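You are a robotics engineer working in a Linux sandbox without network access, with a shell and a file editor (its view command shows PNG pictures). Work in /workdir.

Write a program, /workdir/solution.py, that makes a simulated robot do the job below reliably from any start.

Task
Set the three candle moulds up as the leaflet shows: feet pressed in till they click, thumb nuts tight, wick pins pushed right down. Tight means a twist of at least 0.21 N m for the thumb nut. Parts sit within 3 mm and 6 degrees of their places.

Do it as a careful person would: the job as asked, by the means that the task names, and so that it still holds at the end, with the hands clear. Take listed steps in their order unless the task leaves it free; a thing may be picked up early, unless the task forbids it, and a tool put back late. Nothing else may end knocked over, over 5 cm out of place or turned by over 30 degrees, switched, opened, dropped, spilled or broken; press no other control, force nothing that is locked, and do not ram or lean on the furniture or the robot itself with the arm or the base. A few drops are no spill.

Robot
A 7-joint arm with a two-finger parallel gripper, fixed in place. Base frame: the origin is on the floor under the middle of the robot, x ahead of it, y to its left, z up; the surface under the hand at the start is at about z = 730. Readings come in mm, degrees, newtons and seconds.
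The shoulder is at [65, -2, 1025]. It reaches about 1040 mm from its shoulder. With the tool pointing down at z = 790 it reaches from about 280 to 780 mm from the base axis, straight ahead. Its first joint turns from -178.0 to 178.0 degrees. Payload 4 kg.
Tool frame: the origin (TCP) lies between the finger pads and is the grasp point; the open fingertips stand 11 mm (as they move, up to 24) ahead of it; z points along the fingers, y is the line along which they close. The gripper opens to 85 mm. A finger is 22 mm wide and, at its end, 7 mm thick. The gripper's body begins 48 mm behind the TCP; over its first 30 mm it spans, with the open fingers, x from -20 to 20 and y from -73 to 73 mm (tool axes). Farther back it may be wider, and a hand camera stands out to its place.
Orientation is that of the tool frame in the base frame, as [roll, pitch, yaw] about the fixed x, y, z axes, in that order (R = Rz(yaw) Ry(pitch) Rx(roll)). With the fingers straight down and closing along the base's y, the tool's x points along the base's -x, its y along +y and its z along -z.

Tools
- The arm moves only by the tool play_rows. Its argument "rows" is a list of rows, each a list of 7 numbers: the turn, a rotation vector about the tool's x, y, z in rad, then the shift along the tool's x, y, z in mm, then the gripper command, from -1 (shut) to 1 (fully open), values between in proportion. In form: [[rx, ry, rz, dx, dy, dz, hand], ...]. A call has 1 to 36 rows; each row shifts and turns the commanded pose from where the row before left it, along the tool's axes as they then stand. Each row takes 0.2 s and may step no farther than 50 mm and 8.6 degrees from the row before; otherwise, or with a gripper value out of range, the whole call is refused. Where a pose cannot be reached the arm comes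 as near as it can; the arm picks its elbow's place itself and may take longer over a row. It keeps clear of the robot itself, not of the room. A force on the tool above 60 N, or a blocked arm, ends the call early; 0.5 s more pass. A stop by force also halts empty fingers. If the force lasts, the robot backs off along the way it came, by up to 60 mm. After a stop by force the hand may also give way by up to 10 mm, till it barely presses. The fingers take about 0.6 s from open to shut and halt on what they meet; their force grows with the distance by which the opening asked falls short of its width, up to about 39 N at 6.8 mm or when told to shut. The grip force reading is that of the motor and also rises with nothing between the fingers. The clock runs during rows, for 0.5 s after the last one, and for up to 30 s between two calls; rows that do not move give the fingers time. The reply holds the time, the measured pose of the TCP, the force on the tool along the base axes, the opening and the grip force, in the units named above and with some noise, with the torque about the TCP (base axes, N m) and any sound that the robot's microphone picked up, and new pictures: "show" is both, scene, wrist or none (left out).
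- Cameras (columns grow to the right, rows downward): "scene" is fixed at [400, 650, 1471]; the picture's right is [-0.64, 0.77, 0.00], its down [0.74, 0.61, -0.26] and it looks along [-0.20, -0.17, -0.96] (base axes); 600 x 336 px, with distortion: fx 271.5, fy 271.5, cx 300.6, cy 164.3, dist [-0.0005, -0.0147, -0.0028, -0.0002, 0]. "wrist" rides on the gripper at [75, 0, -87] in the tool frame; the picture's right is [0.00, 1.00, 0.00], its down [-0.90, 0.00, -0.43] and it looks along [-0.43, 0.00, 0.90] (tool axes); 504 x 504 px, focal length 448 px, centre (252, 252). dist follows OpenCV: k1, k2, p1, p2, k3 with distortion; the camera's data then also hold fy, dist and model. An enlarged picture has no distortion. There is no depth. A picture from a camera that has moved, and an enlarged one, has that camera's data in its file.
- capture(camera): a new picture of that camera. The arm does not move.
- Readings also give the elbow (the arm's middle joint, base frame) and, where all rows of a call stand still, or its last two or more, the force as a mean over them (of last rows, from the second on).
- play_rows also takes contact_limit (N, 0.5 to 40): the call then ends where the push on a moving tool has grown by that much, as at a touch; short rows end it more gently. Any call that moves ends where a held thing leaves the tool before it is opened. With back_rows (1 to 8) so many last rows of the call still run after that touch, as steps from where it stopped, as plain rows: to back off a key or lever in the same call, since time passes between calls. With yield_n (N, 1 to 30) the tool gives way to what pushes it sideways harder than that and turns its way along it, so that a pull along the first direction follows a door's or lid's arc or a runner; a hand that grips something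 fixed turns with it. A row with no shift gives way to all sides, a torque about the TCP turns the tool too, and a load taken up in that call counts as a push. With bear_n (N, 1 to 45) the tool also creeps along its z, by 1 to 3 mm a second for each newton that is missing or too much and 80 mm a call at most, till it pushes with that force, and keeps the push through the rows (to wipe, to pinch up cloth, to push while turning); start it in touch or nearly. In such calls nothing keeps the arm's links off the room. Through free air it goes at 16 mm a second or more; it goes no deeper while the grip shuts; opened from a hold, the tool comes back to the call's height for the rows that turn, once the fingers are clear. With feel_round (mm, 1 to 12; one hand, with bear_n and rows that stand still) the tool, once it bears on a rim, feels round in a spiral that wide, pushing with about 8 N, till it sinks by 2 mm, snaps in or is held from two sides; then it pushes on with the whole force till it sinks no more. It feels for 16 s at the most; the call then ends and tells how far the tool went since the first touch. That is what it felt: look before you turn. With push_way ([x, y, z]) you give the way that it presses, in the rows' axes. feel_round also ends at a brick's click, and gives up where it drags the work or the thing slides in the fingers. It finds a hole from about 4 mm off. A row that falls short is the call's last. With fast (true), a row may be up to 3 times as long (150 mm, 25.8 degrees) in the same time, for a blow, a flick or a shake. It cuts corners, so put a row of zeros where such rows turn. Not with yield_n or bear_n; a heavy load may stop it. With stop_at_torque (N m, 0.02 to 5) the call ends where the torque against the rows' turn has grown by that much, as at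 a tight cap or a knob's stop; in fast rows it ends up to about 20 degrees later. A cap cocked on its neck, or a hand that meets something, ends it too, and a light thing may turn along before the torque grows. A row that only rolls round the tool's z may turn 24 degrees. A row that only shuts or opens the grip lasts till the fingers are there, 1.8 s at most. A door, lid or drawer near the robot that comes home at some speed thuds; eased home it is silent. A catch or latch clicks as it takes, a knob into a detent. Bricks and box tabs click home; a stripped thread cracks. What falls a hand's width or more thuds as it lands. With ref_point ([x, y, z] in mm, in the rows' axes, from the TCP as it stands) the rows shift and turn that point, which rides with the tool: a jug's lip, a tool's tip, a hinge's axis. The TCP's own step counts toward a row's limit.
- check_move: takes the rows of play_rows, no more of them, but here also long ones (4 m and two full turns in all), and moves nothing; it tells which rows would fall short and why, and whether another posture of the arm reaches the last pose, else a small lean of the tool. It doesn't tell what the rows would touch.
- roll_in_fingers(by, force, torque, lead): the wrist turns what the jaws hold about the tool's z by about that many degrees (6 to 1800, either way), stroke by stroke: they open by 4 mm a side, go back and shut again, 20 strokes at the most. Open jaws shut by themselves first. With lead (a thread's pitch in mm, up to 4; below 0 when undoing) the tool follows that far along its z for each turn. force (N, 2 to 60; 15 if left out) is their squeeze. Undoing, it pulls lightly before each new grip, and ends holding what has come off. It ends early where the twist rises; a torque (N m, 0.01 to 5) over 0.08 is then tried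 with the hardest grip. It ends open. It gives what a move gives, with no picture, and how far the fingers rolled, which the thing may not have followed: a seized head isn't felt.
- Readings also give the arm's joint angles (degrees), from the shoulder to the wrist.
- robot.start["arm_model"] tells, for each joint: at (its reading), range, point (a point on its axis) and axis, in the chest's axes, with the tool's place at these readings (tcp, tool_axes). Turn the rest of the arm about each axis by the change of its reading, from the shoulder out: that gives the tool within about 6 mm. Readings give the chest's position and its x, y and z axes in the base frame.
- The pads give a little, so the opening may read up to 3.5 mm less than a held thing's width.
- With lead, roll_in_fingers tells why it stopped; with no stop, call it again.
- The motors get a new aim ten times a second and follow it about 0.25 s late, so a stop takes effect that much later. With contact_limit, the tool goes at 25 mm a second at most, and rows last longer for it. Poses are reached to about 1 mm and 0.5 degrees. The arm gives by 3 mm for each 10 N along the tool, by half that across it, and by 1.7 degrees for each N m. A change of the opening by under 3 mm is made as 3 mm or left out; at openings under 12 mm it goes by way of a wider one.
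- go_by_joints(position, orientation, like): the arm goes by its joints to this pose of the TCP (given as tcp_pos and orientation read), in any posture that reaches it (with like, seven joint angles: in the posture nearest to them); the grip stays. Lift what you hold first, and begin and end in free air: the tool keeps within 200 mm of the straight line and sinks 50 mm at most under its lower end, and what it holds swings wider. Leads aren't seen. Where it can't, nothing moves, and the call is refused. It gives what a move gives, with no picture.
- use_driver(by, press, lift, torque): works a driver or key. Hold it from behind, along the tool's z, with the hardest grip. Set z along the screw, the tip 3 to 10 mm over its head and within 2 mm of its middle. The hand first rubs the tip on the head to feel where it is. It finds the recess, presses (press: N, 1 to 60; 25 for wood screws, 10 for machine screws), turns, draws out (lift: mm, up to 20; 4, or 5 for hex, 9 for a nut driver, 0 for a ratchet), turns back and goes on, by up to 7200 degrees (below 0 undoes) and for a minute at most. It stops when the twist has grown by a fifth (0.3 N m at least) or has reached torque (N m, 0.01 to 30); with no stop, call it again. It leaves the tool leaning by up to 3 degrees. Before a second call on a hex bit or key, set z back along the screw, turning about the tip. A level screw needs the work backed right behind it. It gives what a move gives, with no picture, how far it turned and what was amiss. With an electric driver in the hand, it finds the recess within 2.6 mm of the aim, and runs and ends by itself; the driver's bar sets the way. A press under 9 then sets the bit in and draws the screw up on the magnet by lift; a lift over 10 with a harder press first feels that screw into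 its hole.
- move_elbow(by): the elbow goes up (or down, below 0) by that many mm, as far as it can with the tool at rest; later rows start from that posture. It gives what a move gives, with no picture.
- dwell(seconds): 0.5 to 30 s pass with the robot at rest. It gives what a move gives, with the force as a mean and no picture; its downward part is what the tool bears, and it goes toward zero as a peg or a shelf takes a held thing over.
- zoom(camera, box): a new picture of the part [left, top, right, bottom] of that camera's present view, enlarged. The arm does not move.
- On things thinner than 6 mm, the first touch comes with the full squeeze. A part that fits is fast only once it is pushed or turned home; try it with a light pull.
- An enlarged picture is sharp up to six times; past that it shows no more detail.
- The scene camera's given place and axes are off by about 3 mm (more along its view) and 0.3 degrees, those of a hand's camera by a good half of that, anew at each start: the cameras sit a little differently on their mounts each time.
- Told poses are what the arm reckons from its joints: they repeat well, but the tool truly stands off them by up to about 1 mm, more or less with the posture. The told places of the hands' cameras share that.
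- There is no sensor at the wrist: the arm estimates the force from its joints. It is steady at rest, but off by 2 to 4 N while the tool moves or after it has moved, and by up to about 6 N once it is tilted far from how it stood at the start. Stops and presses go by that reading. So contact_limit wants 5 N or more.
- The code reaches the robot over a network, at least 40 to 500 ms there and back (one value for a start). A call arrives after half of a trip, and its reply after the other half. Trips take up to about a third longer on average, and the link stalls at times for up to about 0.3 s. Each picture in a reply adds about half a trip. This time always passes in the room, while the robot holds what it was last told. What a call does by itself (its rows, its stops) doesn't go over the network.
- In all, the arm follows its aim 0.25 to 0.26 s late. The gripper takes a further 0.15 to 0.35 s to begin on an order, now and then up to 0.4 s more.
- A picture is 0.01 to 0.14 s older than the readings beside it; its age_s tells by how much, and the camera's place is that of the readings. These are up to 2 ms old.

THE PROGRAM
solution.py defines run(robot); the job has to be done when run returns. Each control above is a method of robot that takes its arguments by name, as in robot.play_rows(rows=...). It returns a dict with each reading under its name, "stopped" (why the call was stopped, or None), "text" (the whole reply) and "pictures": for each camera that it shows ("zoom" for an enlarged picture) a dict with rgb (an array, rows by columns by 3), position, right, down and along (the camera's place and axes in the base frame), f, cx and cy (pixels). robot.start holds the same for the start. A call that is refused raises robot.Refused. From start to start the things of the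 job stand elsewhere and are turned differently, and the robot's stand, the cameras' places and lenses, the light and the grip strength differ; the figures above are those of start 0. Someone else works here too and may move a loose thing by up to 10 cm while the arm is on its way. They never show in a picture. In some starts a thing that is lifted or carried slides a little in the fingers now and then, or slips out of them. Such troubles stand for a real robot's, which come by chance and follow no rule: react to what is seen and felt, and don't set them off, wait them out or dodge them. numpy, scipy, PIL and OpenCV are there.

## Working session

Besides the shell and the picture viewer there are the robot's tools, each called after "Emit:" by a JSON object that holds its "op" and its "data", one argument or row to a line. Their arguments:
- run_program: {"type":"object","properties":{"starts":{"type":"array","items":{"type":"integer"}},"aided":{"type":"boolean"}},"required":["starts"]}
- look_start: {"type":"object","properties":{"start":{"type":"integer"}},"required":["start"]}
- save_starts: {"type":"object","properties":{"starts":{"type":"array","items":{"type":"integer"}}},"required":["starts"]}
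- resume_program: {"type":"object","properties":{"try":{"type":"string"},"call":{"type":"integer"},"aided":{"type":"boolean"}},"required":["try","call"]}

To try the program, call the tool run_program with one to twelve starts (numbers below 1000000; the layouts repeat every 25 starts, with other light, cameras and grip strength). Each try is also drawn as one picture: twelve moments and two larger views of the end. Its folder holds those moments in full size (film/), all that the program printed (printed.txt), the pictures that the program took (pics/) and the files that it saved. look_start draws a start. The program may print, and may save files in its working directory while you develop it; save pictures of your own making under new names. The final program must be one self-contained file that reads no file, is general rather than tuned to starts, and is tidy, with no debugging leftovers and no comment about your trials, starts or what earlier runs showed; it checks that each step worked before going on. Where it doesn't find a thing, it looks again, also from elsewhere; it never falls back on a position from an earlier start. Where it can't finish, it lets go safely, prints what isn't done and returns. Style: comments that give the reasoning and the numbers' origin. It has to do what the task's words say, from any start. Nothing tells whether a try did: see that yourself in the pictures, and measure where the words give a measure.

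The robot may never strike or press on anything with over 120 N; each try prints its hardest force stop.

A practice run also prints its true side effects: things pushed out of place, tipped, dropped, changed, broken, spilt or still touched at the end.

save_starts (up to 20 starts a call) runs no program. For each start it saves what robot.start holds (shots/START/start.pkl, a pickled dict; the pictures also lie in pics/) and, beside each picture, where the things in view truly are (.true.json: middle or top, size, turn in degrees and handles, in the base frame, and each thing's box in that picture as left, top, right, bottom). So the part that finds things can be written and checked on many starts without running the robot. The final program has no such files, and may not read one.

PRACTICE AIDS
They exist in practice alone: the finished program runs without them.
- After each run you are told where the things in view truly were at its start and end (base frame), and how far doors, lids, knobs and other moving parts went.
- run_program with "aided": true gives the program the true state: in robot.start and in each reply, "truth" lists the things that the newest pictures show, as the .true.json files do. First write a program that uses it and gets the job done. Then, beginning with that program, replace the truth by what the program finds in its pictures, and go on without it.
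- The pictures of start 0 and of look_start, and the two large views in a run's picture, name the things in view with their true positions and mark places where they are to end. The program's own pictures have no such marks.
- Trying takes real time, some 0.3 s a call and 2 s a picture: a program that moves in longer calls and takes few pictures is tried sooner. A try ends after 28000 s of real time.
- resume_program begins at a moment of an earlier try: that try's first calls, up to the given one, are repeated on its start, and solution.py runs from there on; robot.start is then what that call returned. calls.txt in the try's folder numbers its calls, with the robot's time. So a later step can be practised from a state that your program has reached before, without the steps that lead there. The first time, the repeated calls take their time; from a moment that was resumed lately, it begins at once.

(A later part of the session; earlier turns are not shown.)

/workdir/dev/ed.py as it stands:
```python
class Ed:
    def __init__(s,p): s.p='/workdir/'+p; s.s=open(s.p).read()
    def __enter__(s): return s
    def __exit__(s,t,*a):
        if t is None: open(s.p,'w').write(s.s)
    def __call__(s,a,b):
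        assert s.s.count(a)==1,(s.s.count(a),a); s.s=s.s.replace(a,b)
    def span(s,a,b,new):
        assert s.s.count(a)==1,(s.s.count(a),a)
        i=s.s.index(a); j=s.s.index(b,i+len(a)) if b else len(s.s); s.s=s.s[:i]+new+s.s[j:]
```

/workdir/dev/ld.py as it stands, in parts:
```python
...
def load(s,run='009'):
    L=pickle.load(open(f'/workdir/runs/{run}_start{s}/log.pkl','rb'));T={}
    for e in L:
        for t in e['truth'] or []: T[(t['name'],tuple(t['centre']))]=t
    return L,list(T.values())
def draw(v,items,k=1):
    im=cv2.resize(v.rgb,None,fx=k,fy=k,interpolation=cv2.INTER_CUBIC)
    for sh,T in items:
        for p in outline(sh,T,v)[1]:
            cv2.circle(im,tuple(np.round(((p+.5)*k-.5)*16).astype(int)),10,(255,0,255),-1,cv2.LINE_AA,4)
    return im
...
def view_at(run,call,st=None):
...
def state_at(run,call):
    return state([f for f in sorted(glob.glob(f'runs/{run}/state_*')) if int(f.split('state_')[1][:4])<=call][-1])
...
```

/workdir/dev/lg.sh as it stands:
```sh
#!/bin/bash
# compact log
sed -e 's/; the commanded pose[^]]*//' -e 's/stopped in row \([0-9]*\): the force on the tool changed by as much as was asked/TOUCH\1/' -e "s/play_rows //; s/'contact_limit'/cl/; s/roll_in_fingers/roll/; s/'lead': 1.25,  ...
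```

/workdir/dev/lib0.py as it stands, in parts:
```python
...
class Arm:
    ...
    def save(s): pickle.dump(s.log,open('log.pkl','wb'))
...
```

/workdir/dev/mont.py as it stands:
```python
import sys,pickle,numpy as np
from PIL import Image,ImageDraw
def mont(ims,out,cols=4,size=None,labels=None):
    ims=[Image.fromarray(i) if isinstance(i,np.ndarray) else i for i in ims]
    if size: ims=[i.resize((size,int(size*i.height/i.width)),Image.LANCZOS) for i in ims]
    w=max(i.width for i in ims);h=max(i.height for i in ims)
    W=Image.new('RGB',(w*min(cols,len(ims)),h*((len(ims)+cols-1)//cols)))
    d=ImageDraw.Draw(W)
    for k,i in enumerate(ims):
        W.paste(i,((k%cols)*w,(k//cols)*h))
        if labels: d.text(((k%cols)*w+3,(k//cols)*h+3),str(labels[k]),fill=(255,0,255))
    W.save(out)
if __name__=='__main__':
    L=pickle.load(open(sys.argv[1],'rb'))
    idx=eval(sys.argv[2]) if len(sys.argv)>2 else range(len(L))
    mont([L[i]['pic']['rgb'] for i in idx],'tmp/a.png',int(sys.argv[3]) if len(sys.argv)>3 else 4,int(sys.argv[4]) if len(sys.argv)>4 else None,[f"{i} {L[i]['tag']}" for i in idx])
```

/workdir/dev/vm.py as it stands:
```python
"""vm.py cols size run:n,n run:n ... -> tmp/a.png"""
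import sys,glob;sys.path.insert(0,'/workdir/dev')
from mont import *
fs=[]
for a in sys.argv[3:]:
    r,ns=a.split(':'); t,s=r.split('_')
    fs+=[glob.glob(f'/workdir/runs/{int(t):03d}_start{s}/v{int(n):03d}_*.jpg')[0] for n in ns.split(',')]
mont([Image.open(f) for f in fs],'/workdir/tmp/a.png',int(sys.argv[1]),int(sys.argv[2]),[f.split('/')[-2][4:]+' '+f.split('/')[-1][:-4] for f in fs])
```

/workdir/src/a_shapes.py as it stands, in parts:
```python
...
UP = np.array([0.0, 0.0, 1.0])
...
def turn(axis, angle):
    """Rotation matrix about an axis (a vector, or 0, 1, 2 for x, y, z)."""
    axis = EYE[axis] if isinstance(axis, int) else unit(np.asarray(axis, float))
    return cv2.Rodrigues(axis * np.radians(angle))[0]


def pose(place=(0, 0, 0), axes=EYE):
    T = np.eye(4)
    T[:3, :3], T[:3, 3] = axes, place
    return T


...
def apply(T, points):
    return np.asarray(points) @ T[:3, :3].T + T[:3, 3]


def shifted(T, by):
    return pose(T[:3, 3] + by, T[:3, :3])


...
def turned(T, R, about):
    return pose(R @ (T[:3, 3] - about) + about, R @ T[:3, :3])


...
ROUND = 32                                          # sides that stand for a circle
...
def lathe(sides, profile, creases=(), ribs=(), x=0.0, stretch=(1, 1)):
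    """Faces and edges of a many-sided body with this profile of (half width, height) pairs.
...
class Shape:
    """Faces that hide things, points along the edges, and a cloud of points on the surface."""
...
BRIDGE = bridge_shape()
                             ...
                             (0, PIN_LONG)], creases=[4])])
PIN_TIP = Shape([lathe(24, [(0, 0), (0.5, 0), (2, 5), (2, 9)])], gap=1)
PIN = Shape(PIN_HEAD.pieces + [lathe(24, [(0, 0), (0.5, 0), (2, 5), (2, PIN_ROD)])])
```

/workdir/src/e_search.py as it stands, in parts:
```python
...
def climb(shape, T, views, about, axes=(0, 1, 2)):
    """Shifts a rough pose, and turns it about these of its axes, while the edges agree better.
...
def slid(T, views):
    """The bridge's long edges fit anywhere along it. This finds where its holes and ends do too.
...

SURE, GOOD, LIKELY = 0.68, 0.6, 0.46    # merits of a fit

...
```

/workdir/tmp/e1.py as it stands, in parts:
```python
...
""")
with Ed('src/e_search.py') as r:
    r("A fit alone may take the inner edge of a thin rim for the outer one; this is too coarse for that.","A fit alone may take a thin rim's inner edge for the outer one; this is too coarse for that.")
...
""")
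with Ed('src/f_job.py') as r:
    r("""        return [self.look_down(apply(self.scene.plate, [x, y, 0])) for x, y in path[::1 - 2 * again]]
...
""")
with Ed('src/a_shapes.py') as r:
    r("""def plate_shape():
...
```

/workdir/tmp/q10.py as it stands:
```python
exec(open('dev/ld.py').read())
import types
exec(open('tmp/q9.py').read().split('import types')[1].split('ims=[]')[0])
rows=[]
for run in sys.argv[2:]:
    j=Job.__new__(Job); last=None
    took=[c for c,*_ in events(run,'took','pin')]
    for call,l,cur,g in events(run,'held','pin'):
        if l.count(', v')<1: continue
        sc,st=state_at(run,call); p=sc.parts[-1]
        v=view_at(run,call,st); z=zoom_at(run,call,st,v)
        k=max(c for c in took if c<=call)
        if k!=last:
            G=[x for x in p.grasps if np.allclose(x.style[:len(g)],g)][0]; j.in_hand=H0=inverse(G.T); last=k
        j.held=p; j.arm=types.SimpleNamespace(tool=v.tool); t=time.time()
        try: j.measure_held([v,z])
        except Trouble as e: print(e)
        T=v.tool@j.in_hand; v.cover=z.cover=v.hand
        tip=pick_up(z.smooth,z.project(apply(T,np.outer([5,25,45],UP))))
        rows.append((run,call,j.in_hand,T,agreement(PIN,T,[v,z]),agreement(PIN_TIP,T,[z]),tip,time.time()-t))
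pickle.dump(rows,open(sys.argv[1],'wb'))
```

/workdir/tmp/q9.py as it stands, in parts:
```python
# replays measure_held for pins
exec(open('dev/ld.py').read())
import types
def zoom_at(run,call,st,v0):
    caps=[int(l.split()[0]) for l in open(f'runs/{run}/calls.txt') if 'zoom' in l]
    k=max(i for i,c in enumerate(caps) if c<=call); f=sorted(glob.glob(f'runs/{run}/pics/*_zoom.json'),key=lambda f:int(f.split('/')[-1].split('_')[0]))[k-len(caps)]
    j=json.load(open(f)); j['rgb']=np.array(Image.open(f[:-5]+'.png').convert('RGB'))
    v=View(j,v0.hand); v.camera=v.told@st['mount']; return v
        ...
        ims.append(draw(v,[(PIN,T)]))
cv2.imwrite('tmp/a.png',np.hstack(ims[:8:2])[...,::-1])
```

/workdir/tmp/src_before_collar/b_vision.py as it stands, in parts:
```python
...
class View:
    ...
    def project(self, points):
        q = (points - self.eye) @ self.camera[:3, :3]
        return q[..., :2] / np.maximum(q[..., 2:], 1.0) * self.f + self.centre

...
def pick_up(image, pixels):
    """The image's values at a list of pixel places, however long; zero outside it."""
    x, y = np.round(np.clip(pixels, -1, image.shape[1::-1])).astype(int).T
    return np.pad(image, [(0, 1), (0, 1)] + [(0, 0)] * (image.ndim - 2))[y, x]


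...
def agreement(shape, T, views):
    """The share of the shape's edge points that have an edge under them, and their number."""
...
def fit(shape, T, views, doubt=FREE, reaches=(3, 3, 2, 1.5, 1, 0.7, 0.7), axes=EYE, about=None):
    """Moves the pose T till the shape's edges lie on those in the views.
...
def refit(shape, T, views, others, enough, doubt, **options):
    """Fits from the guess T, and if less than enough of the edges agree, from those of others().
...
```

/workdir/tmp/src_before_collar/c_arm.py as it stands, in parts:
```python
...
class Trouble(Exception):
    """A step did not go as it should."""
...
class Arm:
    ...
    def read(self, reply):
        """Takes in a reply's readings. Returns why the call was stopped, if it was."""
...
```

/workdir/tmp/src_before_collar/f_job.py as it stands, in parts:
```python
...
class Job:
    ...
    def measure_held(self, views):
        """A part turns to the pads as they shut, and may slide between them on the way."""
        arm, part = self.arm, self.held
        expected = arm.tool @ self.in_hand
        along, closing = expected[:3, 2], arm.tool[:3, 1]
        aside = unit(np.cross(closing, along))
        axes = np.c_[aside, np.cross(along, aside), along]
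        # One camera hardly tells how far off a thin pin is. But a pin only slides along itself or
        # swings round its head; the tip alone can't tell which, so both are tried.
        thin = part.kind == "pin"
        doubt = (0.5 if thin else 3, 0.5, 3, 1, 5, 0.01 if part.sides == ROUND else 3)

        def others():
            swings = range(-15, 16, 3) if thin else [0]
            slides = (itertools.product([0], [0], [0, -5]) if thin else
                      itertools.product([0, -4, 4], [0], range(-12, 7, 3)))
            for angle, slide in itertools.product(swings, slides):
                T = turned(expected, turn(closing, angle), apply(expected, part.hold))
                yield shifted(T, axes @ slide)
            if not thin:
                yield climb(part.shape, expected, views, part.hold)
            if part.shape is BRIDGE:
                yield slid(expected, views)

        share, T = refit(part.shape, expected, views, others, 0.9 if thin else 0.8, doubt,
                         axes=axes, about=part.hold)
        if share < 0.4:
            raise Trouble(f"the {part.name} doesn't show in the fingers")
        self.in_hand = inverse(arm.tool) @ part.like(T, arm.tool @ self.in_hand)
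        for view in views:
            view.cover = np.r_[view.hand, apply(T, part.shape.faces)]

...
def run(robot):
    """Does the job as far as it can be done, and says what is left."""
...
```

```bash
cd /workdir && grep -m3 "held.*v14[0-9]" runs/058_start260/log.txt; sed -i "s/l.count(', v')<1/l.count('[v')<2/" tmp/q10.py; cat > tmp/q11.py <<'EOF'
import pickle,numpy as np
np.set_printoptions(precision=2,suppress=True,linewidth=200)
R=pickle.load(open('/workdir/tmp/p57_old.pkl','rb'))+pickle.load(open('/workdir/tmp/p58_old.pkl','rb'))
print(len(R))
b=np.array([r[6].mean(axis=1) for r in R]); t=np.array([r[5] for r in R])
print('tip bright',np.percentile(b[:,0],[0,2,5,25,50,95,100]),'ratio',np.percentile(b[:,0]/b[:,2],[0,2,5,25,50,95,100]),'tip agree',np.percentile(t[:,0],[0,2,5,25,50]),'n',np.percentile(t[:,1],[0,5,50,100]))
for r in R:
    if r[5][0]<0.6 or r[6][0].mean()<0.6*r[6][2].mean() or r[6][0].mean()>1.5*r[6][2].mean(): print(r[0],r[1],np.array(r[4]),np.array(r[5]),r[6].round().tolist())
EOF
(python tmp/q10.py tmp/p57_old.pkl $(ls -d runs/057_* runs/043_start*[0-4] | xargs -n1 basename) & python tmp/q10.py tmp/p58_old.pkl $(ls -d runs/058_* runs/043_start*[5-9] | xargs -n1 basename); wait); python tmp/q11.py
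```

```text
 825   1768   held [  0.89 181.  ] slid [ 0.  -0.4  2.4] 1.4 ['[v146]', '[v147]']
 830   1771   held [  0.84 183.  ] slid [ 0.3  0.  -0.3] 0.1 ['[v148]', '[v149]']
the wick pin doesn't show in the fingers
232
tip bright [ 19.74  39.24  94.94 108.55 121.34 169.2  194.9 ] ratio [0.16 0.33 1.02 1.11 1.16 1.28 1.72] tip agree [0.18 0.77 0.89 1.   1.  ] n [11. 19. 19. 20.]
043_start202 461 [  0.79 200.  ] [ 0.58 19.  ] [[171.0, 143.0, 101.0], [150.0, 126.0, 95.0], [130.0, 115.0, 90.0]]
043_start202 466 [  0.87 228.  ] [ 0.85 20.  ] [[51.0, 38.0, 29.0], [158.0, 132.0, 94.0], [141.0, 118.0, 86.0]]
043_start232 491 [  0.89 215.  ] [ 0.79 19.  ] [[41.0, 19.0, 13.0], [138.0, 117.0, 84.0], [124.0, 105.0, 81.0]]
057_start265 529 [  0.83 219.  ] [ 1. 20.] [[26.0, 24.0, 28.0], [130.0, 105.0, 75.0], [124.0, 105.0, 83.0]]
057_start268 492 [  0.87 207.  ] [ 0.89 19.  ] [[87.0, 54.0, 30.0], [175.0, 148.0, 111.0], [160.0, 135.0, 99.0]]
057_start268 506 [  0.87 186.  ] [ 0.95 19.  ] [[64.0, 33.0, 19.0], [174.0, 146.0, 107.0], [160.0, 134.0, 99.0]]
058_start260 859 [  0.82 163.  ] [ 0.82 11.  ] [[13.0, 18.0, 29.0], [166.0, 136.0, 97.0], [152.0, 126.0, 96.0]]
058_start260 864 [  0.77 173.  ] [ 1. 11.] [[33.0, 31.0, 37.0], [175.0, 144.0, 100.0], [167.0, 136.0, 97.0]]
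058_start260 873 [  0.54 158.  ] [ 0.27 11.  ] [[236.0, 193.0, 144.0], [235.0, 190.0, 140.0], [172.0, 136.0, 94.0]]
058_start260 878 [  0.6 161. ] [ 0.18 11.  ] [[232.0, 189.0, 141.0], [227.0, 183.0, 134.0], [169.0, 135.0, 91.0]]
058_start260 887 [  0.2 162. ] [ 0.18 11.  ] [[79.0, 65.0, 60.0], [237.0, 192.0, 144.0], [236.0, 190.0, 143.0]]
058_start260 905 [ 0.79 85.  ] [ 0.82 11.  ] [[155.0, 115.0, 77.0], [96.0, 72.0, 51.0], [85.0, 64.0, 52.0]]
058_start260 909 [ 0.89 85.  ] [ 0.91 11.  ] [[194.0, 151.0, 100.0], [131.0, 87.0, 51.0], [127.0, 84.0, 49.0]]
058_start260 914 [  0.89 112.  ] [ 0.73 11.  ] [[222.0, 172.0, 115.0], [156.0, 105.0, 63.0], [147.0, 99.0, 65.0]]
```

```bash
cd /workdir && cat > tmp/q12.py <<'EOF'
exec(open('dev/ld.py').read())
exec(open('tmp/q9.py').read().split('import types')[1].split('ims=[]')[0])
R=sum([pickle.load(open(f'tmp/{f}_{sys.argv[1]}.pkl','rb')) for f in ('p57','p58')],[])
want=[tuple(a.split(':')) for a in sys.argv[2:]]
ims=[]
for run,call,H,T,*_ in R:
    if (run[-3:],str(call)) in want:
        sc,st=state_at(run,call); v=view_at(run,call,st); z=zoom_at(run,call,st,v)
        im=cv2.resize(draw(z,[(PIN,T),(PIN_TIP,T)]),(380,380),interpolation=cv2.INTER_AREA)
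        cv2.putText(im,f'{run[-3:]}:{call}',(5,20),0,0.6,(255,0,255),2); ims.append(im)
while len(ims)%4: ims.append(ims[0]*0)
Image.fromarray(np.vstack([np.hstack(ims[i:i+4]) for i in range(0,len(ims),4)])).save('tmp/a.png')
EOF
python tmp/q12.py old 202:461 202:466 232:491 265:529 268:492 268:506 260:859 260:864; for r in 043_start202:466 043_start232:491 057_start265:529 057_start268:492; do dev/lg.sh ${r%:*} 150 | grep -A5 "^ *${r#*:} .*held"; echo; done
```

```text
 466 1028 held [ 0.85 226. ] slid [-0.2 -0. 0.2] 0.2 [v63, v64]
 470 1032 glide miss [-0.17 -0.28 2.46] 0.28
 471 1034 * {cl: 6} [451.4, 445.0, 989.7] F [-0.6, -0.1, 0.0] w 14.7 [TOUCH5]
 474 1035 held [ 0.9 223. ] slid [-0.2 0.1 0.2] 0.5 [v65, v66]
 479 1038 held [ 0.88 225. ] slid [-0.1 -0.1 0.2] 0.0 [v67, v68]
 483 1042 glide miss [0.03 0.14 1.93] 0.19

 491 1152 held [ 0.86 190. ] slid [-0.1 0. 0.1] 0.1 [v66, v67]
 495 1158 glide miss [-0.42 -0.73 1.47] 0.32
 497 1170 * {cl: 6} [500.7, 442.8, 897.9] F [-1.1, -5.2, 0.1] w 14.8 [TOUCH16]
 500 1173 inspect 3.35 0.72 [ 0.3 -0.3 3.4] y0.1 t0.5 v68
 506 1183 * {cl: 12} [499.6, 444.3, 906.5] F [1.9, -2.7, 0.7] w 0.0 [TOUCH11]
 508 1186 pressed -0.6

 529 1220 held [ 0.79 201. ] slid [-0.2 -0. 0.3] 0.1 [v73, v74]
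 533 1225 glide miss [ 0.77 -0.28 1.5 ] 0.29
 535 1237 * {cl: 6} [548.7, 318.6, 890.0] F [-1.1, -1.6, 1.6] w 14.8 [TOUCH18]
 538 1240 inspect -0.85 0.75 [-0.2 0.5 -0.9] y-22.6 t0.4 v75
 544 1251 * {cl: 12} [550.1, 320.5, 906.1] F [-0.1, -1.3, -0.1] w 0.0 [TOUCH8]
 546 1253 pressed -0.95

 492 1160 held [ 0.86 205. ] slid [-0.6 0. 1.1] 2.5 [v70, v71]
 496 1165 glide miss [-0.17 -0.21 2.22] 0.48
 497 1167 * {cl: 6} [501.4, 492.1, 990.4] F [0.6, -1.9, -0.2] w 14.7 [TOUCH7]
 498 1170 * {cl: 14} [502.0, 493.4, 990.0] F [-0.2, 0.3, 1.0] w 14.7 [TOUCH8]
 501 1171 held [ 0.89 141. ] slid [-0.1 -0. -0.2] 4.9 [v72, v73]
 506 1176 held [ 0.88 188. ] slid [-0.7 -0.2 1.2] 2.3 [v74, v75]
```

View /workdir/tmp/a.png

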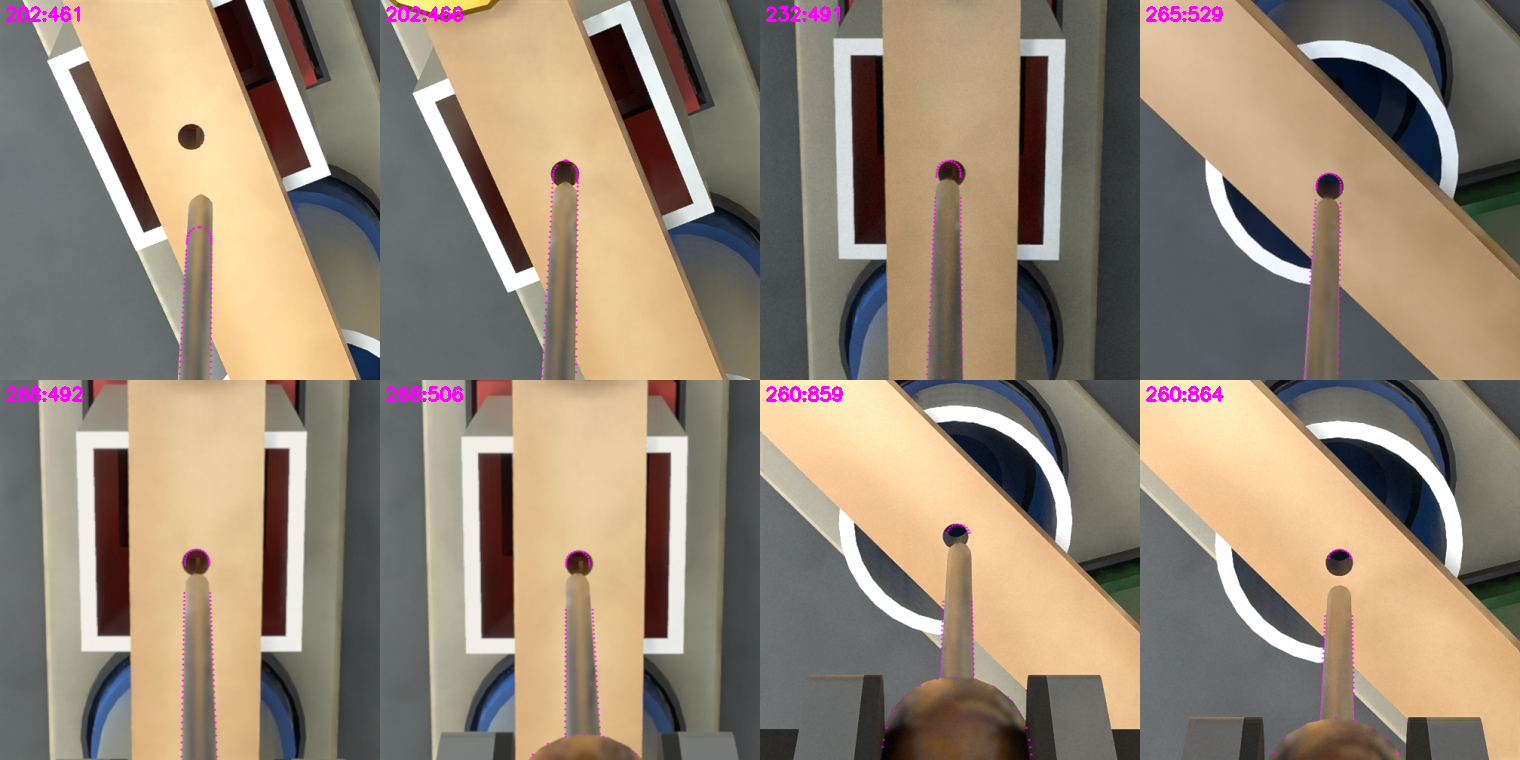

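```bash
cd /workdir && python - <<'EOF'
import sys; sys.path.insert(0,'dev')
from ed import Ed
with Ed('src/a_shapes.py') as r:
    r('''PIN_TIP = Shape([lathe(24, [(0, 0), (0.5, 0), (2, 5), (2, 9)])], gap=1)''','''PIN_TIP = Shape([lathe(24, [(0, 0), (0.5, 0), (2, 5), (2, 5.1)])], gap=1)''')
with Ed('src/e_search.py') as r:
    r('''SURE, GOOD, LIKELY = 0.68''','''def fit_held_pin(expected, views, axes, head):
    """Fits a pin that is held by its head. Returns the merit of the fit, and the pose.

    One camera hardly tells how far off so thin a thing is. But it only slides along itself, or
    swings round the line along which the fingers close (the second of these axes), so those poses
    are tried. Its tip matters most. The bridge's hole has the same outline, but is darker.
    """
    best, view = (0, expected), views[-1]
    for angle, slide in itertools.product(sorted(np.arange(-15, 15.1, 1.5), key=abs), (0, -5)):
        T = shifted(turned(expected, turn(axes[:, 1], angle), apply(expected, head)),
                    slide * axes[:, 2])
        T = fit(PIN, T, views, (0.5, 0.5, 3, 1, 5, 0.01), axes=axes, about=head)
        rod = pick_up(view.smooth, view.project(apply(T, np.outer(range(5, 70, 5), UP)))).sum(axis=1)
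        tip = agreement(PIN_TIP, T, [view])[0] * (rod[0] > 0.75 * np.median(rod))
        best = max(best, (0.7 * agreement(PIN, T, views)[0] + 0.3 * tip - abs(angle) / 300, T),
                   key=first)
        if best[0] > 0.88:
            break
    return best


SURE, GOOD, LIKELY = 0.68''')
with Ed('src/f_job.py') as r:
    r.span('''        # One camera hardly tells how far off a thin pin is.''','''        if share < 0.4:
            raise Trouble(f"the {part.name} doesn't show in the fingers")''','''
        def others():
            for slide in itertools.product([0, -4, 4], [0], range(-12, 7, 3)):
                yield shifted(expected, axes @ slide)
            yield climb(part.shape, expected, views, part.hold)
            if part.shape is BRIDGE:
                yield slid(expected, views)

        if part.kind == "pin":
            share, T = fit_held_pin(expected, views, axes, part.hold)
        else:
            doubt = (3, 0.5, 3, 1, 5, 0.01 if part.sides == ROUND else 3)
            share, T = refit(part.shape, expected, views, others, 0.8, doubt, axes=axes,
                             about=part.hold)
''')
EOF
(python tmp/q10.py tmp/p57_new.pkl $(ls -d runs/057_* runs/043_start*[0-4] | xargs -n1 basename) & python tmp/q10.py tmp/p58_new.pkl $(ls -d runs/058_* runs/043_start*[5-9] | xargs -n1 basename); wait); sed 's/_old/_new/g' tmp/q11.py | python; cat > tmp/q13.py <<'EOF'
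import pickle,numpy as np
np.set_printoptions(precision=2,suppress=True,linewidth=200)
L=lambda k: sum([pickle.load(open(f'/workdir/tmp/{f}_{k}.pkl','rb')) for f in ('p57','p58')],[])
ds=[]
for a,b in zip(L('old'),L('new')):
    d=b[2][:3,3]-a[2][:3,3]; ds.append(np.linalg.norm(d))
    if ds[-1]>1: print(a[0],a[1],d,np.array(a[4]),np.array(b[4]),np.array(b[5]),f'{b[-1]:.1f}s')
print(np.percentile(ds,[50,80,90]),np.percentile([b[-1] for b in L('new')],[50,90,100]))
EOF
python tmp/q13.py
```

```text
232
tip bright [ 89.19  96.05  99.49 110.5  121.94 164.27 194.9 ] ratio [0.95 1.02 1.05 1.11 1.16 1.28 1.72] tip agree [0.82 0.85 0.85 1.   1.  ] n [11.  12.1 13.  14. ]
058_start260 905 [ 0.8 83. ] [ 0.82 11.  ] [[155.0, 115.0, 77.0], [96.0, 72.0, 51.0], [85.0, 64.0, 52.0]]
058_start260 909 [ 0.92 83.  ] [ 0.91 11.  ] [[194.0, 151.0, 100.0], [131.0, 87.0, 51.0], [127.0, 84.0, 49.0]]
058_start260 914 [  0.91 112.  ] [ 0.82 11.  ] [[222.0, 172.0, 115.0], [156.0, 105.0, 63.0], [147.0, 99.0, 65.0]]
043_start202 461 [5.53 0.25 0.59] [  0.79 200.  ] [  0.88 220.  ] [ 1. 14.] 0.1s
043_start202 466 [-3.84 -0.06  0.03] [  0.87 228.  ] [  0.85 224.  ] [ 0.93 14.  ] 0.8s
043_start232 491 [-3.05 -0.15 -0.93] [  0.89 215.  ] [  0.85 201.  ] [ 0.85 13.  ] 0.7s
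057_start265 529 [-4.14 -0.22 -1.38] [  0.83 219.  ] [  0.78 195.  ] [ 0.93 14.  ] 0.8s
057_start268 492 [-4.02  0.08 -1.68] [  0.87 207.  ] [  0.83 180.  ] [ 0.92 13.  ] 0.7s
057_start268 506 [-3.61 -0.04 -1.67] [  0.87 186.  ] [  0.82 161.  ] [ 0.82 11.  ] 0.7s
058_start260 859 [-2.68  0.28 -2.17] [  0.82 163.  ] [  0.82 138.  ] [ 0.91 11.  ] 0.7s
058_start260 864 [-5.4  -0.06 -3.85] [  0.77 173.  ] [  0.8 133. ] [ 1. 11.] 0.6s
058_start260 873 [-10.     0.03  -7.2 ] [  0.54 158.  ] [ 0.77 81.  ] [ 1. 11.] 0.6s
058_start260 878 [-9.16  0.27 -8.02] [  0.6 161. ] [ 0.8 83. ] [ 1. 11.] 0.6s
058_start260 887 [-17.41   0.57 -11.49] [  0.2 162. ] [ 0.85 88.  ] [ 1. 11.] 0.6s
058_start260 891 [ 2.47 -0.01 -4.58] [ 0.7 87. ] [ 0.87 86.  ] [ 0.91 11.  ] 0.0s
058_start260 896 [ 1.7  -0.   -3.14] [  0.67 101.  ] [  0.8 101. ] [ 0.91 11.  ] 0.7s
[0.   0.   0.34] [0.02 0.73 0.84]
```

```bash
cd /workdir && python tmp/q12.py new 202:461 202:466 232:491 265:529 268:492 268:506 260:859 260:864 260:873 260:878 260:887 260:896; awk 'length>100' src/*.py
```

```text
        rod = pick_up(view.smooth, view.project(apply(T, np.outer(range(5, 70, 5), UP)))).sum(axis=1)
```

View /workdir/tmp/a.png

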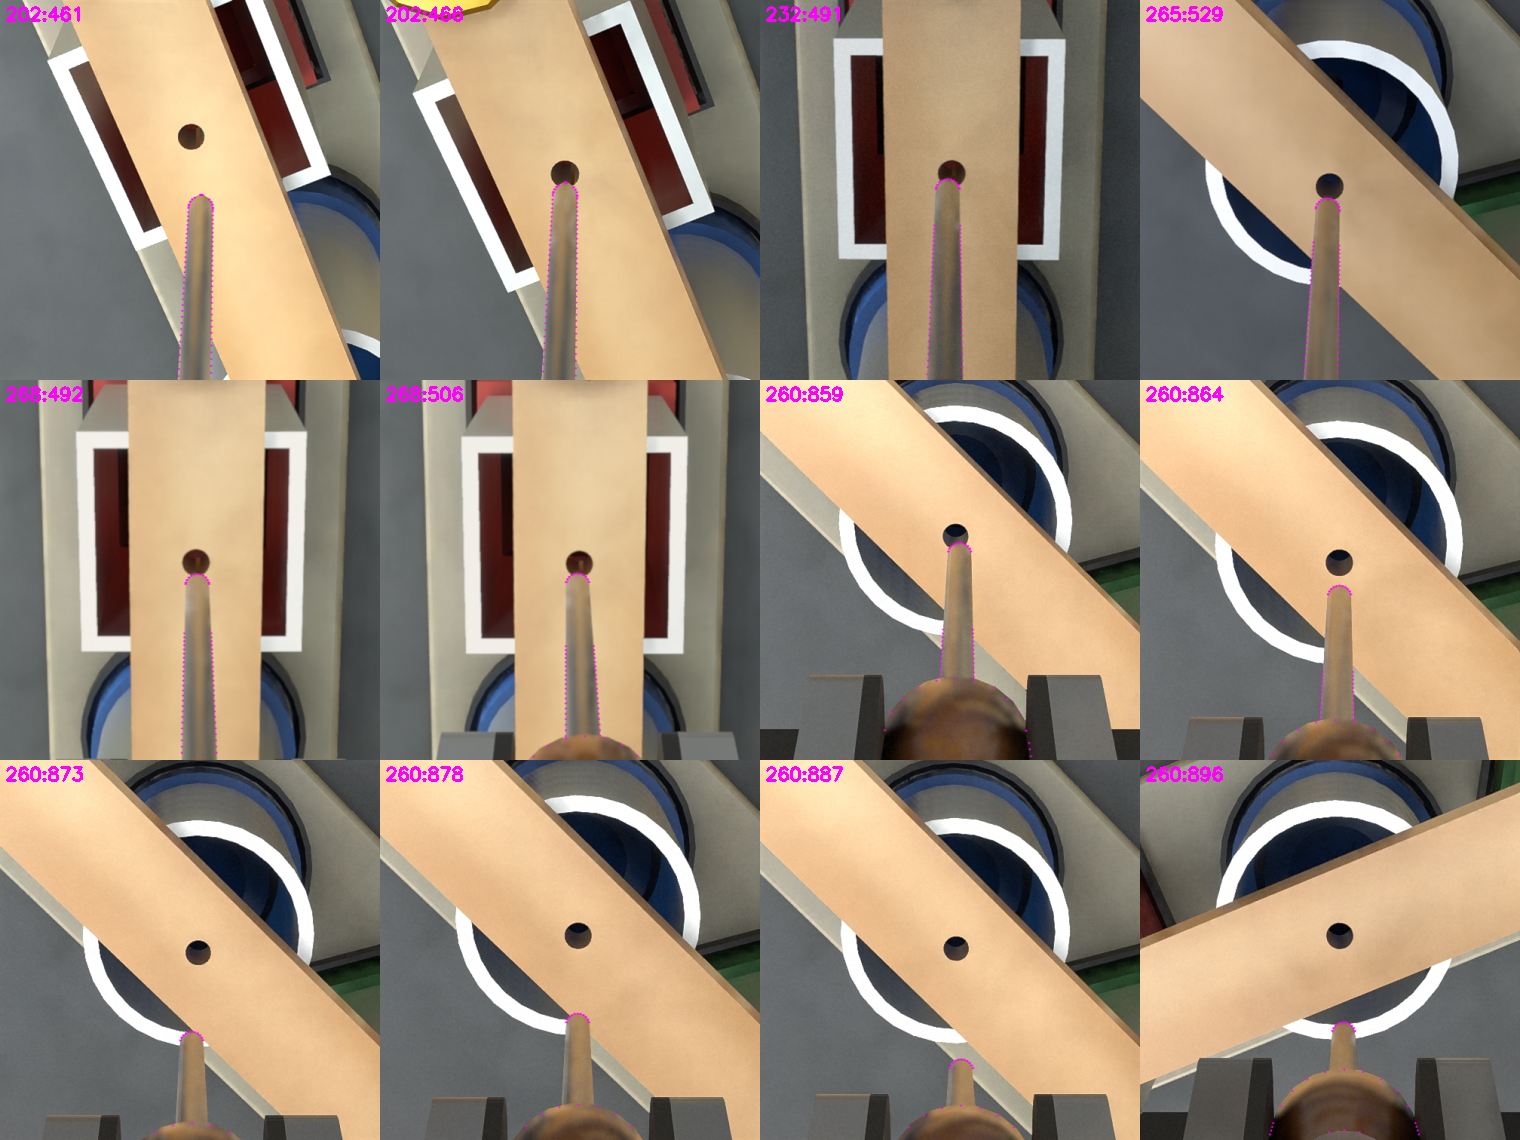

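```bash
cd /workdir && python - <<'EOF'
import sys; sys.path.insert(0,'dev')
from ed import Ed
with Ed('src/e_search.py') as r:
    r('''        rod = pick_up(view.smooth, view.project(apply(T, np.outer(range(5, 70, 5), UP)))).sum(axis=1)
        tip = agreement(PIN_TIP, T, [view])[0] * (rod[0] > 0.75 * np.median(rod))
''','''        light = pick_up(view.smooth, view.project(apply(T, rod))).sum(axis=1)
        tip = agreement(PIN_TIP, T, [view])[0] * (light[0] > 0.75 * np.median(light))
''')
    r('''    best, view = (0, expected), views[-1]
''','''    best, view, rod = (0, expected), views[-1], np.outer(range(5, 70, 5), UP)
''')
EOF
for r in $(ls -d runs/04[4-9]* runs/05[0-6]* | xargs -n1 basename); do n=$(grep -c "zoom" runs/$r/calls.txt 2>/dev/null); g=$(grep -c -E "wick pin slipped" runs/$r/log.txt 2>/dev/null); [ "${n:-0}" -gt 0 ] && [ "${g:-0}" -gt 0 ] && echo -n "$r "; done > tmp/pinruns.txt; cat tmp/pinruns.txt; echo; for r in $(cat tmp/pinruns.txt); do timeout 100 python tmp/q9.py $r 2>&1 | tail -30 | awk '!/\(0.0, 0.0, 0.0\)|\(7.5, 0.0, 0.0\)|\(15.0, 0.0, 0.0\)/'; done | cut -c1-190 | head -70
```

```text
047_start204 047_start205 047_start210 047_start211 047_start216 047_start221 047_start237 054_start210 
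start204 849 (-37.5, 2.0, 6.0) [  0.82 209.  ] [ 0.78 49.  ] slid [ 0.  -0.  -1.4] turn 0.9 0.8s | was [  0.77 201.  ] slid [-0.  -0.1 -0. ] 0.4 ['
start204 854 (-37.5, 2.0, 6.0) [  0.9 207. ] [ 0.88 48.  ] slid [ 0.1 -0.  -1.4] turn 1.1 0.0s | was [  0.82 201.  ] slid [ 0.  0. -0.] 0.1 ['[v1
start204 862 (-37.5, 2.0, 6.0) [  0.82 207.  ] [ 0.83 47.  ] slid [ 0.1 -0.  -1.5] turn 0.7 0.8s | was [  0.8 200. ] slid [ 0.  -0.1  0. ] 0.9 ['[v
start204 867 (-37.5, 2.0, 6.0) [  0.84 202.  ] [ 0.93 44.  ] slid [ 0.1 -0.2 -1.5] turn 0.6 0.0s | was [  0.78 196.  ] slid [ 0.  -0.1 -0. ] 0.4 ['
start204 876 (-37.5, 2.0, 6.0) [  0.84 205.  ] [ 0.89 45.  ] slid [-0.1 -0.1 -1.6] turn 1.6 0.8s | was [  0.77 201.  ] slid [-0.1  0.  -0.2] 1.6 ['
start204 881 (-37.5, 2.0, 6.0) [  0.89 203.  ] [ 0.91 45.  ] slid [-0.1 -0.1 -1.7] turn 1.6 0.0s | was [  0.81 199.  ] slid [-0.  0.  0.] 0.0 ['[v1
start204 891 (-37.5, 2.0, 6.0) [  0.93 204.  ] [ 0.78 46.  ] slid [-0.  -0.1 -1.6] turn 1.7 0.0s | was [  0.89 200.  ] slid [0.  0.1 0. ] 0.2 ['[v1
start204 896 (-37.5, 2.0, 6.0) [  0.93 203.  ] [ 0.82 45.  ] slid [-0.  -0.1 -1.6] turn 1.6 0.0s | was [  0.84 199.  ] slid [-0.  -0.1 -0. ] 0.2 ['
start204 904 (-37.5, 2.0, 6.0) [  0.88 201.  ] [ 0.87 45.  ] slid [-0.  -0.1 -1.7] turn 1.8 0.0s | was [  0.86 197.  ] slid [-0. -0. -0.] 0.5 ['[v1
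start204 909 (-37.5, 2.0, 6.0) [  0.92 201.  ] [ 0.8 45. ] slid [-0.  -0.1 -1.7] turn 1.7 0.0s | was [  0.85 197.  ] slid [-0.  0. -0.] 0.1 ['[v1
start204 917 (-37.5, 2.0, 6.0) [  0.95 201.  ] [ 0.82 45.  ] slid [-0.1 -0.2 -1.7] turn 2.0 0.0s | was [  0.86 197.  ] slid [-0. -0.  0.] 0.6 ['[v1
start204 922 (-37.5, 2.0, 6.0) [  0.94 201.  ] [ 0.84 45.  ] slid [-0.  -0.1 -1.7] turn 2.0 0.0s | was [  0.86 195.  ] slid [-0.   0.1 -0. ] 0.1 ['
start204 930 (-37.5, 2.0, 6.0) [  0.95 201.  ] [ 0.87 45.  ] slid [-0.1 -0.1 -1.6] turn 2.3 0.0s | was [  0.85 197.  ] slid [ 0.  -0.   0.1] 0.3 ['
start204 935 (-37.5, 2.0, 6.0) [  0.93 202.  ] [ 0.85 46.  ] slid [-0.1 -0.1 -1.6] turn 2.3 0.0s | was [  0.84 198.  ] slid [-0.  0. -0.] 0.1 ['[v1
start204 945 (-37.5, 2.0, 6.0) [  0.88 202.  ] [ 0.85 46.  ] slid [-0.1 -0.1 -1.6] turn 2.6 0.0s | was [  0.79 198.  ] slid [-0. -0.  0.] 0.5 ['[v1
start204 950 (-37.5, 2.0, 6.0) [  0.91 202.  ] [ 0.87 46.  ] slid [-0.1 -0.1 -1.6] turn 2.6 0.0s | was [  0.83 197.  ] slid [-0.  0. -0.] 0.1 ['[v1
start204 958 (-37.5, 2.0, 6.0) [  0.87 202.  ] [ 0.85 46.  ] slid [-0.1 -0.1 -1.6] turn 3.0 0.0s | was [  0.83 196.  ] slid [-0. -0.  0.] 0.6 ['[v1
start204 963 (-37.5, 2.0, 6.0) [  0.88 203.  ] [ 0.87 47.  ] slid [-0.1 -0.  -1.7] turn 3.0 0.0s | was [  0.84 197.  ] slid [-0.  0. -0.] 0.1 ['[v1
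start204 971 (-37.5, 2.0, 6.0) [  0.84 203.  ] [ 0.74 47.  ] slid [-0.1 -0.1 -1.6] turn 3.4 0.0s | was [  0.81 195.  ] slid [-0.  -0.1  0. ] 0.3 ['
start204 976 (-37.5, 2.0, 6.0) [  0.92 202.  ] [ 0.89 46.  ] slid [-0.1 -0.1 -1.7] turn 3.3 0.0s | was [  0.84 196.  ] slid [ 0.  0. -0.] 0.1 ['[v1
start204 984 (-37.5, 2.0, 6.0) [  0.86 201.  ] [ 0.84 45.  ] slid [-0.1 -0.1 -1.7] turn 3.5 0.0s | was [  0.83 195.  ] slid [-0.  -0.1  0. ] 0.2 ['
start204 989 (-37.5, 2.0, 6.0) [  0.91 204.  ] [ 0.83 48.  ] slid [-0.1 -0.  -1.7] turn 3.5 0.0s | was [  0.85 197.  ] slid [-0.   0.1 -0. ] 0.1 ['
start204 999 (-37.5, 2.0, 6.0) [  0.91 201.  ] [ 0.84 45.  ] slid [-0.  -0.1 -1.7] turn 3.9 0.0s | was [  0.88 195.  ] slid [ 0.  -0.1  0. ] 0.3 ['
start204 1004 (-37.5, 2.0, 6.0) [  0.93 201.  ] [ 0.82 45.  ] slid [-0.1 -0.1 -1.7] turn 3.8 0.0s | was [  0.87 195.  ] slid [-0. -0. -0.] 0.1 ['[v1
start204 1012 (-37.5, 2.0, 6.0) [  0.91 207.  ] [ 0.67 51.  ] slid [-0.1  0.  -1.7] turn 4.4 0.1s | was [  0.84 200.  ] slid [0.  0.2 0. ] 0.7 ['[v1
start204 1017 (-37.5, 2.0, 6.0) [  0.91 206.  ] [ 0.71 49.  ] slid [-0.1 -0.  -1.7] turn 4.3 0.0s | was [  0.83 198.  ] slid [-0. -0.  0.] 0.2 ['[v1
start204 1025 (-37.5, 2.0, 6.0) [  0.9 208. ] [ 0.68 50.  ] slid [-0.1 -0.  -1.7] turn 4.6 0.0s | was [  0.87 199.  ] slid [-0.  0. -0.] 0.4 ['[v2
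start204 1030 (-37.5, 2.0, 6.0) [  0.9 208. ] [ 0.68 50.  ] slid [-0.1 -0.  -1.7] turn 4.5 0.0s | was [  0.83 198.  ] slid [-0. -0.  0.] 0.3 ['[v2
start204 1038 (-37.5, 2.0, 6.0) [  0.89 205.  ] [ 0.74 47.  ] slid [-0.1 -0.  -1.7] turn 4.9 0.0s | was [  0.85 199.  ] slid [-0.  0. -0.] 0.7 ['[v2
start204 1043 (-37.5, 2.0, 6.0) [  0.9 205. ] [ 0.74 47.  ] slid [-0.1 -0.1 -1.7] turn 4.7 0.0s | was [  0.84 200.  ] slid [-0. -0.  0.] 0.1 ['[v2
Traceback (most recent call last):
  File "/workdir/tmp/q9.py", line 26, in <module>
    cv2.imwrite('tmp/a.png',np.hstack(ims[:8:2])[...,::-1])
                            ~~~~~~~~~^^^^^^^^^^^
ValueError: need at least one array to concatenate
```

```bash
cd /workdir && ls runs/058_start260/state_*; cat dev/resume.py dev/build.sh; cat dev/faults.py; python dev/resume.py runs/058_start260/state_0333_nut.pkl
```

```text
runs/058_start260/state_0029_foot.pkl
runs/058_start260/state_0096_foot.pkl
runs/058_start260/state_0129_foot.pkl
runs/058_start260/state_0162_tube.pkl
runs/058_start260/state_0192_tube.pkl
runs/058_start260/state_0215_tube.pkl
runs/058_start260/state_0238_bridge.pkl
runs/058_start260/state_0277_nut.pkl
runs/058_start260/state_0333_nut.pkl
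runs/058_start260/state_0476_nut.pkl
runs/058_start260/state_0713_nut.pkl
runs/058_start260/state_0813_pin.pkl
runs/058_start260/state_0847_pin.pkl
runs/058_start260/state_0931_pin.pkl
"""python dev/resume.py runs/NNN_startS/state_CCCC_kind.pkl [extra.py] -> dev build that resumes from that state"""
import sys,base64,zlib,subprocess,glob
b=base64.b64encode(zlib.compress(open(glob.glob(sys.argv[1])[0],'rb').read())).decode()
open('/workdir/tmp/resume_snip.py','w').write(f'''
import base64, zlib
def _resume(j):
    st = pickle.loads(zlib.decompress(base64.b64decode("{b}"))); sc = j.scene; a = j.arm
    for k in ('plate','board','grey','table_tint','clutter'): setattr(sc, k, st[k])
    sc.holder = sc.board @ pose(HOLDER_PLACE)
    for p, (T, pl), d in zip(sc.parts, st['parts'], st['done']): p.T, p.placed, p.done = T, pl, d
    sc.mark(sc.parts[0], sc.parts[0].placed); j.tight = st['tight']
    for p, (g, f) in zip(sc.parts, st['more']): p.gap, p.fast, p.firm = g, f, 2 * st['tight']
    a.mount, a.offset, a.opening = st['mount'], st['offset'], st['opening']; a.tool = a.told @ a.offset; a.stopped = None
    a.robot.n = st['n']
Job.take_stock = _resume
''')
subprocess.run(['/workdir/dev/build.sh','dev/hooks.py','tmp/resume_snip.py']+sys.argv[2:])
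#!/bin/bash
# dev/build.sh [extra files]  -> solution.py
cd /workdir; cat src/*.py "$@" > solution.py; python -c "compile(open('solution.py').read(),'s','exec')"

# ---- dev: drops parts on purpose, to practise the recovery ----
_rng = [None]; _todo = {}
_travel = Job.travel
def _dropping(j, goal):
    part = j.held; a = j.arm
    if part is None: return _travel(j, goal)
    if _rng[0] is None:
        _rng[0] = g = np.random.default_rng(int(abs(j.arm.mount[0, 3]) * 1e6))
        for kind, p in DROPS.items():
            if g.random() < p: ps_ = j.scene.of_kind(kind); _todo[id(ps_[g.integers(len(ps_))])] = 1
    g = _rng[0]
    if _todo.pop(id(part), 0):
        way = Room(j.scene, part).route(a.tool, a.roll, goal, a.width, (j.in_hand, part.box))
        k = 0 if g.random() < 0.3 else int(g.integers(1, max(2, min(len(way) - 2, 14))))
        if k: a.follow(way[:k])
        if part.kind not in ('pin', 'bridge'):
            a.line(turned(a.tool, turn([*g.normal(size=2), 0], g.uniform(0, 25)), a.tool[:3, 3]))
        log('## DROP', part.name, k, len(way), ps(a.tool @ j.in_hand))
        a.grip(a.width + 12); a.grip(0); j.check()
    return _travel(j, goal)
Job.travel = _dropping
DROPS = dict(foot=.7, tube=.6, bridge=.3, nut=.7, pin=.5)
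```

Emit:
{"op": "resume_program", "data": {
  "try": "058_start260",
  "call": 333,
  "aided": false
}}

```text
start 260: the program ran to its end; ended at 1137 s after 106 calls; force stops 0; side effects: none; picture: runs/059_start260/film.png
truly, at the start (base frame, mm): square mould tube middle [660.0, 156.0, 779.0], turned 160.0 degrees; wick pin middle [654.0, 430.0, 799.0], turned -90.0 degrees; round mould tube middle [403.0, 183.0, 779.0], turned -102.0 degrees; wick pin middle [654.0, 371.0, 799.0], turned -90.0 degrees; six-sided mould tube middle [538.0, 123.0, 779.0], turned 139.0 degrees; wick pin middle [654.0, 309.0, 799.0], turned -90.0 degrees; wick bridge middle [448.0, 370.0, 746.0], turned -90.0 degrees; square mould foot middle [504.0, 630.0, 753.0], turned -33.0 degrees; round mould foot middle [617.0, 577.0, 753.0], turned -139.0 degrees; six-sided mould foot middle [376.0, 569.0, 753.0], turned 57.0 degrees; thumb nut middle [381.0, 411.0, 747.0], turned 139.0 degrees; thumb nut middle [353.0, 238.0, 747.0], turned -84.0 degrees; leaf cloth middle [684.0, -62.0, 751.0], its own corners [[585.0, -51.0, 740.0], [673.0, -29.0, 731.0], [839.0, 1.0, 740.0], [684.0, -172.0, 732.0]], 28% lying open
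truly, at the end (base frame, mm): square mould tube middle [550.0, 445.0, 808.0], turned -180.0 degrees; wick pin middle [654.0, 429.0, 799.0], turned -90.0 degrees; round mould tube middle [551.0, 370.0, 808.0], turned -11.0 degrees; wick pin middle [654.0, 371.0, 799.0], turned -90.0 degrees; six-sided mould tube middle [551.0, 295.0, 808.0], turned -150.0 degrees; wick pin middle [654.0, 309.0, 799.0], turned -90.0 degrees; wick bridge middle [551.0, 370.0, 855.0], turned 90.0 degrees; square mould foot middle [551.0, 445.0, 765.0], turned 0.0 degrees; round mould foot middle [550.0, 370.0, 765.0], turned -91.0 degrees; six-sided mould foot middle [550.0, 295.0, 765.0], turned -30.0 degrees; thumb nut middle [551.0, 494.0, 870.0], turned 179.0 degrees; thumb nut middle [412.0, 265.0, 754.0], turned 14.0 degrees; leaf cloth middle [684.0, -62.0, 751.0], its own corners [[585.0, -51.0, 740.0], [673.0, -29.0, 731.0], [839.0, 1.0, 740.0], [684.0, -172.0, 732.0]], 28% lying open; candle tin lid middle [780.0, 110.0, 737.0], turned -90.0 degrees; gift candle tin middle [870.0, 110.0, 752.0], turned -90.0 degrees; mould base plate middle [550.0, 370.0, 809.0], turned -90.0 degrees
Trouble: the thumb nut slipped out.
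Trouble: there is no room to take the thumb nut.
Trouble: there is no room to take the thumb nut.
Trouble: there is no room to take the thumb nut.
Trouble: there is no room to take the thumb nut.
Trouble: there is no room to take the thumb nut.
Trouble: there is no room to take the thumb nut.
Trouble: there is no room to take the thumb nut.
Trouble: there is no room to take the thumb nut.
Trouble: there is no room to take the thumb nut.
Not done. Still left: 1 thumb nut to fit, 3 wick pins to fit, the thumb nuts to tighten.
```

```bash
cd /workdir && dev/lg.sh 059_start260 220 | head -50; ls runs/059_start260; python dev/vm.py 4 420 59_260:1,2,3,4,5,6,7,8
```

```text
 333 0 == thumb nut [353.9 237.1 739. ] y-24.7 t0.0 real 365s
 333 0 grasp (0.0, 0.0, 0.0, 0.0, 0.0) direct lean 0
 336 674 gate thumb nut 0.67 moved [-0.2 0.4 0. ] tilt 0.0 v1
 342 681 took 28.9
 343 682 * {} [362.8, 238.2, 937.7] F [0.1, -1.2, -0.7] w 0.0 [heard: thud, stopped in row 6: the held thing left the tool]
 343 682 !! TROUBLE Trouble(the thumb nut slipped out) check:1510 < travel:1523 < hover:1756 < put_in:1822 < install:1906 < finish:2041 < attend_to:2025
 350 692 find thumb nut 2 [(0.68, [376, 287, 742], 6), (0.68, [376, 287, 742], 6), (0.66, [376, 287, 742], 6), (0.65, [376, 287, 742], 7)] 4s [v2, v3]
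 350 692 grasp (0.0, 0.0, 2.0, 0.0, 0.0) staged lean 6
 353 705 gate thumb nut 0.65 moved [-0.6 0.3 1.1] tilt 180.0 v4
 353 705 grasp (0.0, 127.5, 2.0, -9.0, 0.0) staged lean 53
 356 725 gate thumb nut 0.53 moved [ 1.3 -1.7 0. ] tilt 180.0 v5
 362 732 took 29.2
 364 737 held [ 0.78 97. ] slid [ 0.9 -0.2 -1.4] 3.6 [v6]
 369 745 grasp (0.0, -37.5, 2.0, 0.0, 0.0) staged lean 52
 373 766 gate thumb nut 0.12 moved [0.7 0.8 0.1] tilt 87.8 v7
 377 776 find thumb nut 2 [(0.59, [413, 264, 754], 89), (0.57, [413, 264, 754], 89), (0.42, [415, 262, 748], 39), (0.4, [414, 261, 749], 38)] 6s [v8, v9]
 393 804 find thumb nut 8 [(0.68, [674, -1, 744], 94)] 4s 
 393 804 !! TROUBLE Cornered(there is no room to take the thumb nut) choose:1703 < take:1712 < install:1900 < finish:2041 < attend_to:2025
 398 844 find thumb nut 2 [(0.72, [675, -1, 745], 96)] 0s [v10, v11]
 398 844 !! TROUBLE Cornered(there is no room to take the thumb nut) choose:1703 < take:1712 < install:1900 < finish:2041 < attend_to:2025
 403 880 find thumb nut 2 [(0.72, [675, 0, 745], 96)] 0s [v12, v13]
 403 880 !! TROUBLE Cornered(there is no room to take the thumb nut) choose:1703 < take:1712 < install:1900 < finish:2041 < attend_to:2025
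 408 916 find thumb nut 2 [(0.63, [675, 1, 745], 97), (0.59, [675, -130, 743], 70), (0.38, [628, 6, 747], 92), (0.38, [688, -93, 738], 0)] 4s [v14, v15]
 408 916 !! TROUBLE Cornered(there is no room to take the thumb nut) choose:1703 < take:1712 < install:1900 < finish:2041 < attend_to:2025
 413 952 find thumb nut 2 [(0.66, [675, 1, 745], 96), (0.51, [675, -133, 740], 71), (0.45, [628, -1, 745], 92), (0.39, [689, -94, 738], 0)] 4s [v16, v17]
 413 952 == thumb nut [683.2 0.5 745.9] y-95.7 t96.2 real 749s
 413 952 !! TROUBLE Cornered(there is no room to take the thumb nut) choose:1703 < take:1712 < install:1900 < finish:2041 < attend_to:2025
 418 988 find thumb nut 2 [(0.69, [675, 2, 744], 95)] 2s [v18, v19]
 418 988 !! TROUBLE Cornered(there is no room to take the thumb nut) choose:1703 < take:1712 < install:1900 < finish:2041 < attend_to:2025
 423 1024 find thumb nut 2 [(0.7, [675, 2, 744], 96)] 0s [v20, v21]
 423 1024 !! TROUBLE Cornered(there is no room to take the thumb nut) choose:1703 < take:1712 < install:1900 < finish:2041 < attend_to:2025
 428 1061 find thumb nut 2 [(0.7, [675, 1, 748], 96)] 0s [v22, v23]
 428 1061 !! TROUBLE Cornered(there is no room to take the thumb nut) choose:1703 < take:1712 < install:1900 < finish:2041 < attend_to:2025
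 433 1097 find thumb nut 2 [(0.65, [674, 1, 745], 90), (0.65, [675, 0, 748], 97), (0.57, [675, -129, 746], 70), (0.5, [679, -129, 744], 98)] 3s [v24, v25]
 433 1097 !! TROUBLE Cornered(there is no room to take the thumb nut) choose:1703 < take:1712 < install:1900 < finish:2041 < attend_to:2025
 438 1133 find thumb nut 2 [(0.65, [674, 0, 745], 89), (0.64, [674, 1, 745], 89), (0.3, [628, 2, 742], 92), (0.26, [760, 110, 741], 47)] 3s [v26, v27]
arm.txt
calls.txt
film
film.png
log.txt
pics
printed.txt
solution.py
state_0333_nut.pkl
state_0413_nut.pkl
v001_gate.jpg
v002_near.jpg
v003_near.jpg
v004_gate.jpg
v005_gate.jpg
v006_held.jpg
v007_gate.jpg
v008_near.jpg
v009_near.jpg
v010_near.jpg
v011_near.jpg
v012_near.jpg
v013_near.jpg
v014_near.jpg
v015_near.jpg
v016_near.jpg
v017_near.jpg
v018_near.jpg
v019_near.jpg
v020_near.jpg
v021_near.jpg
v022_near.jpg
v023_near.jpg
v024_near.jpg
v025_near.jpg
v026_near.jpg
v027_near.jpg
views_0393.pkl
```

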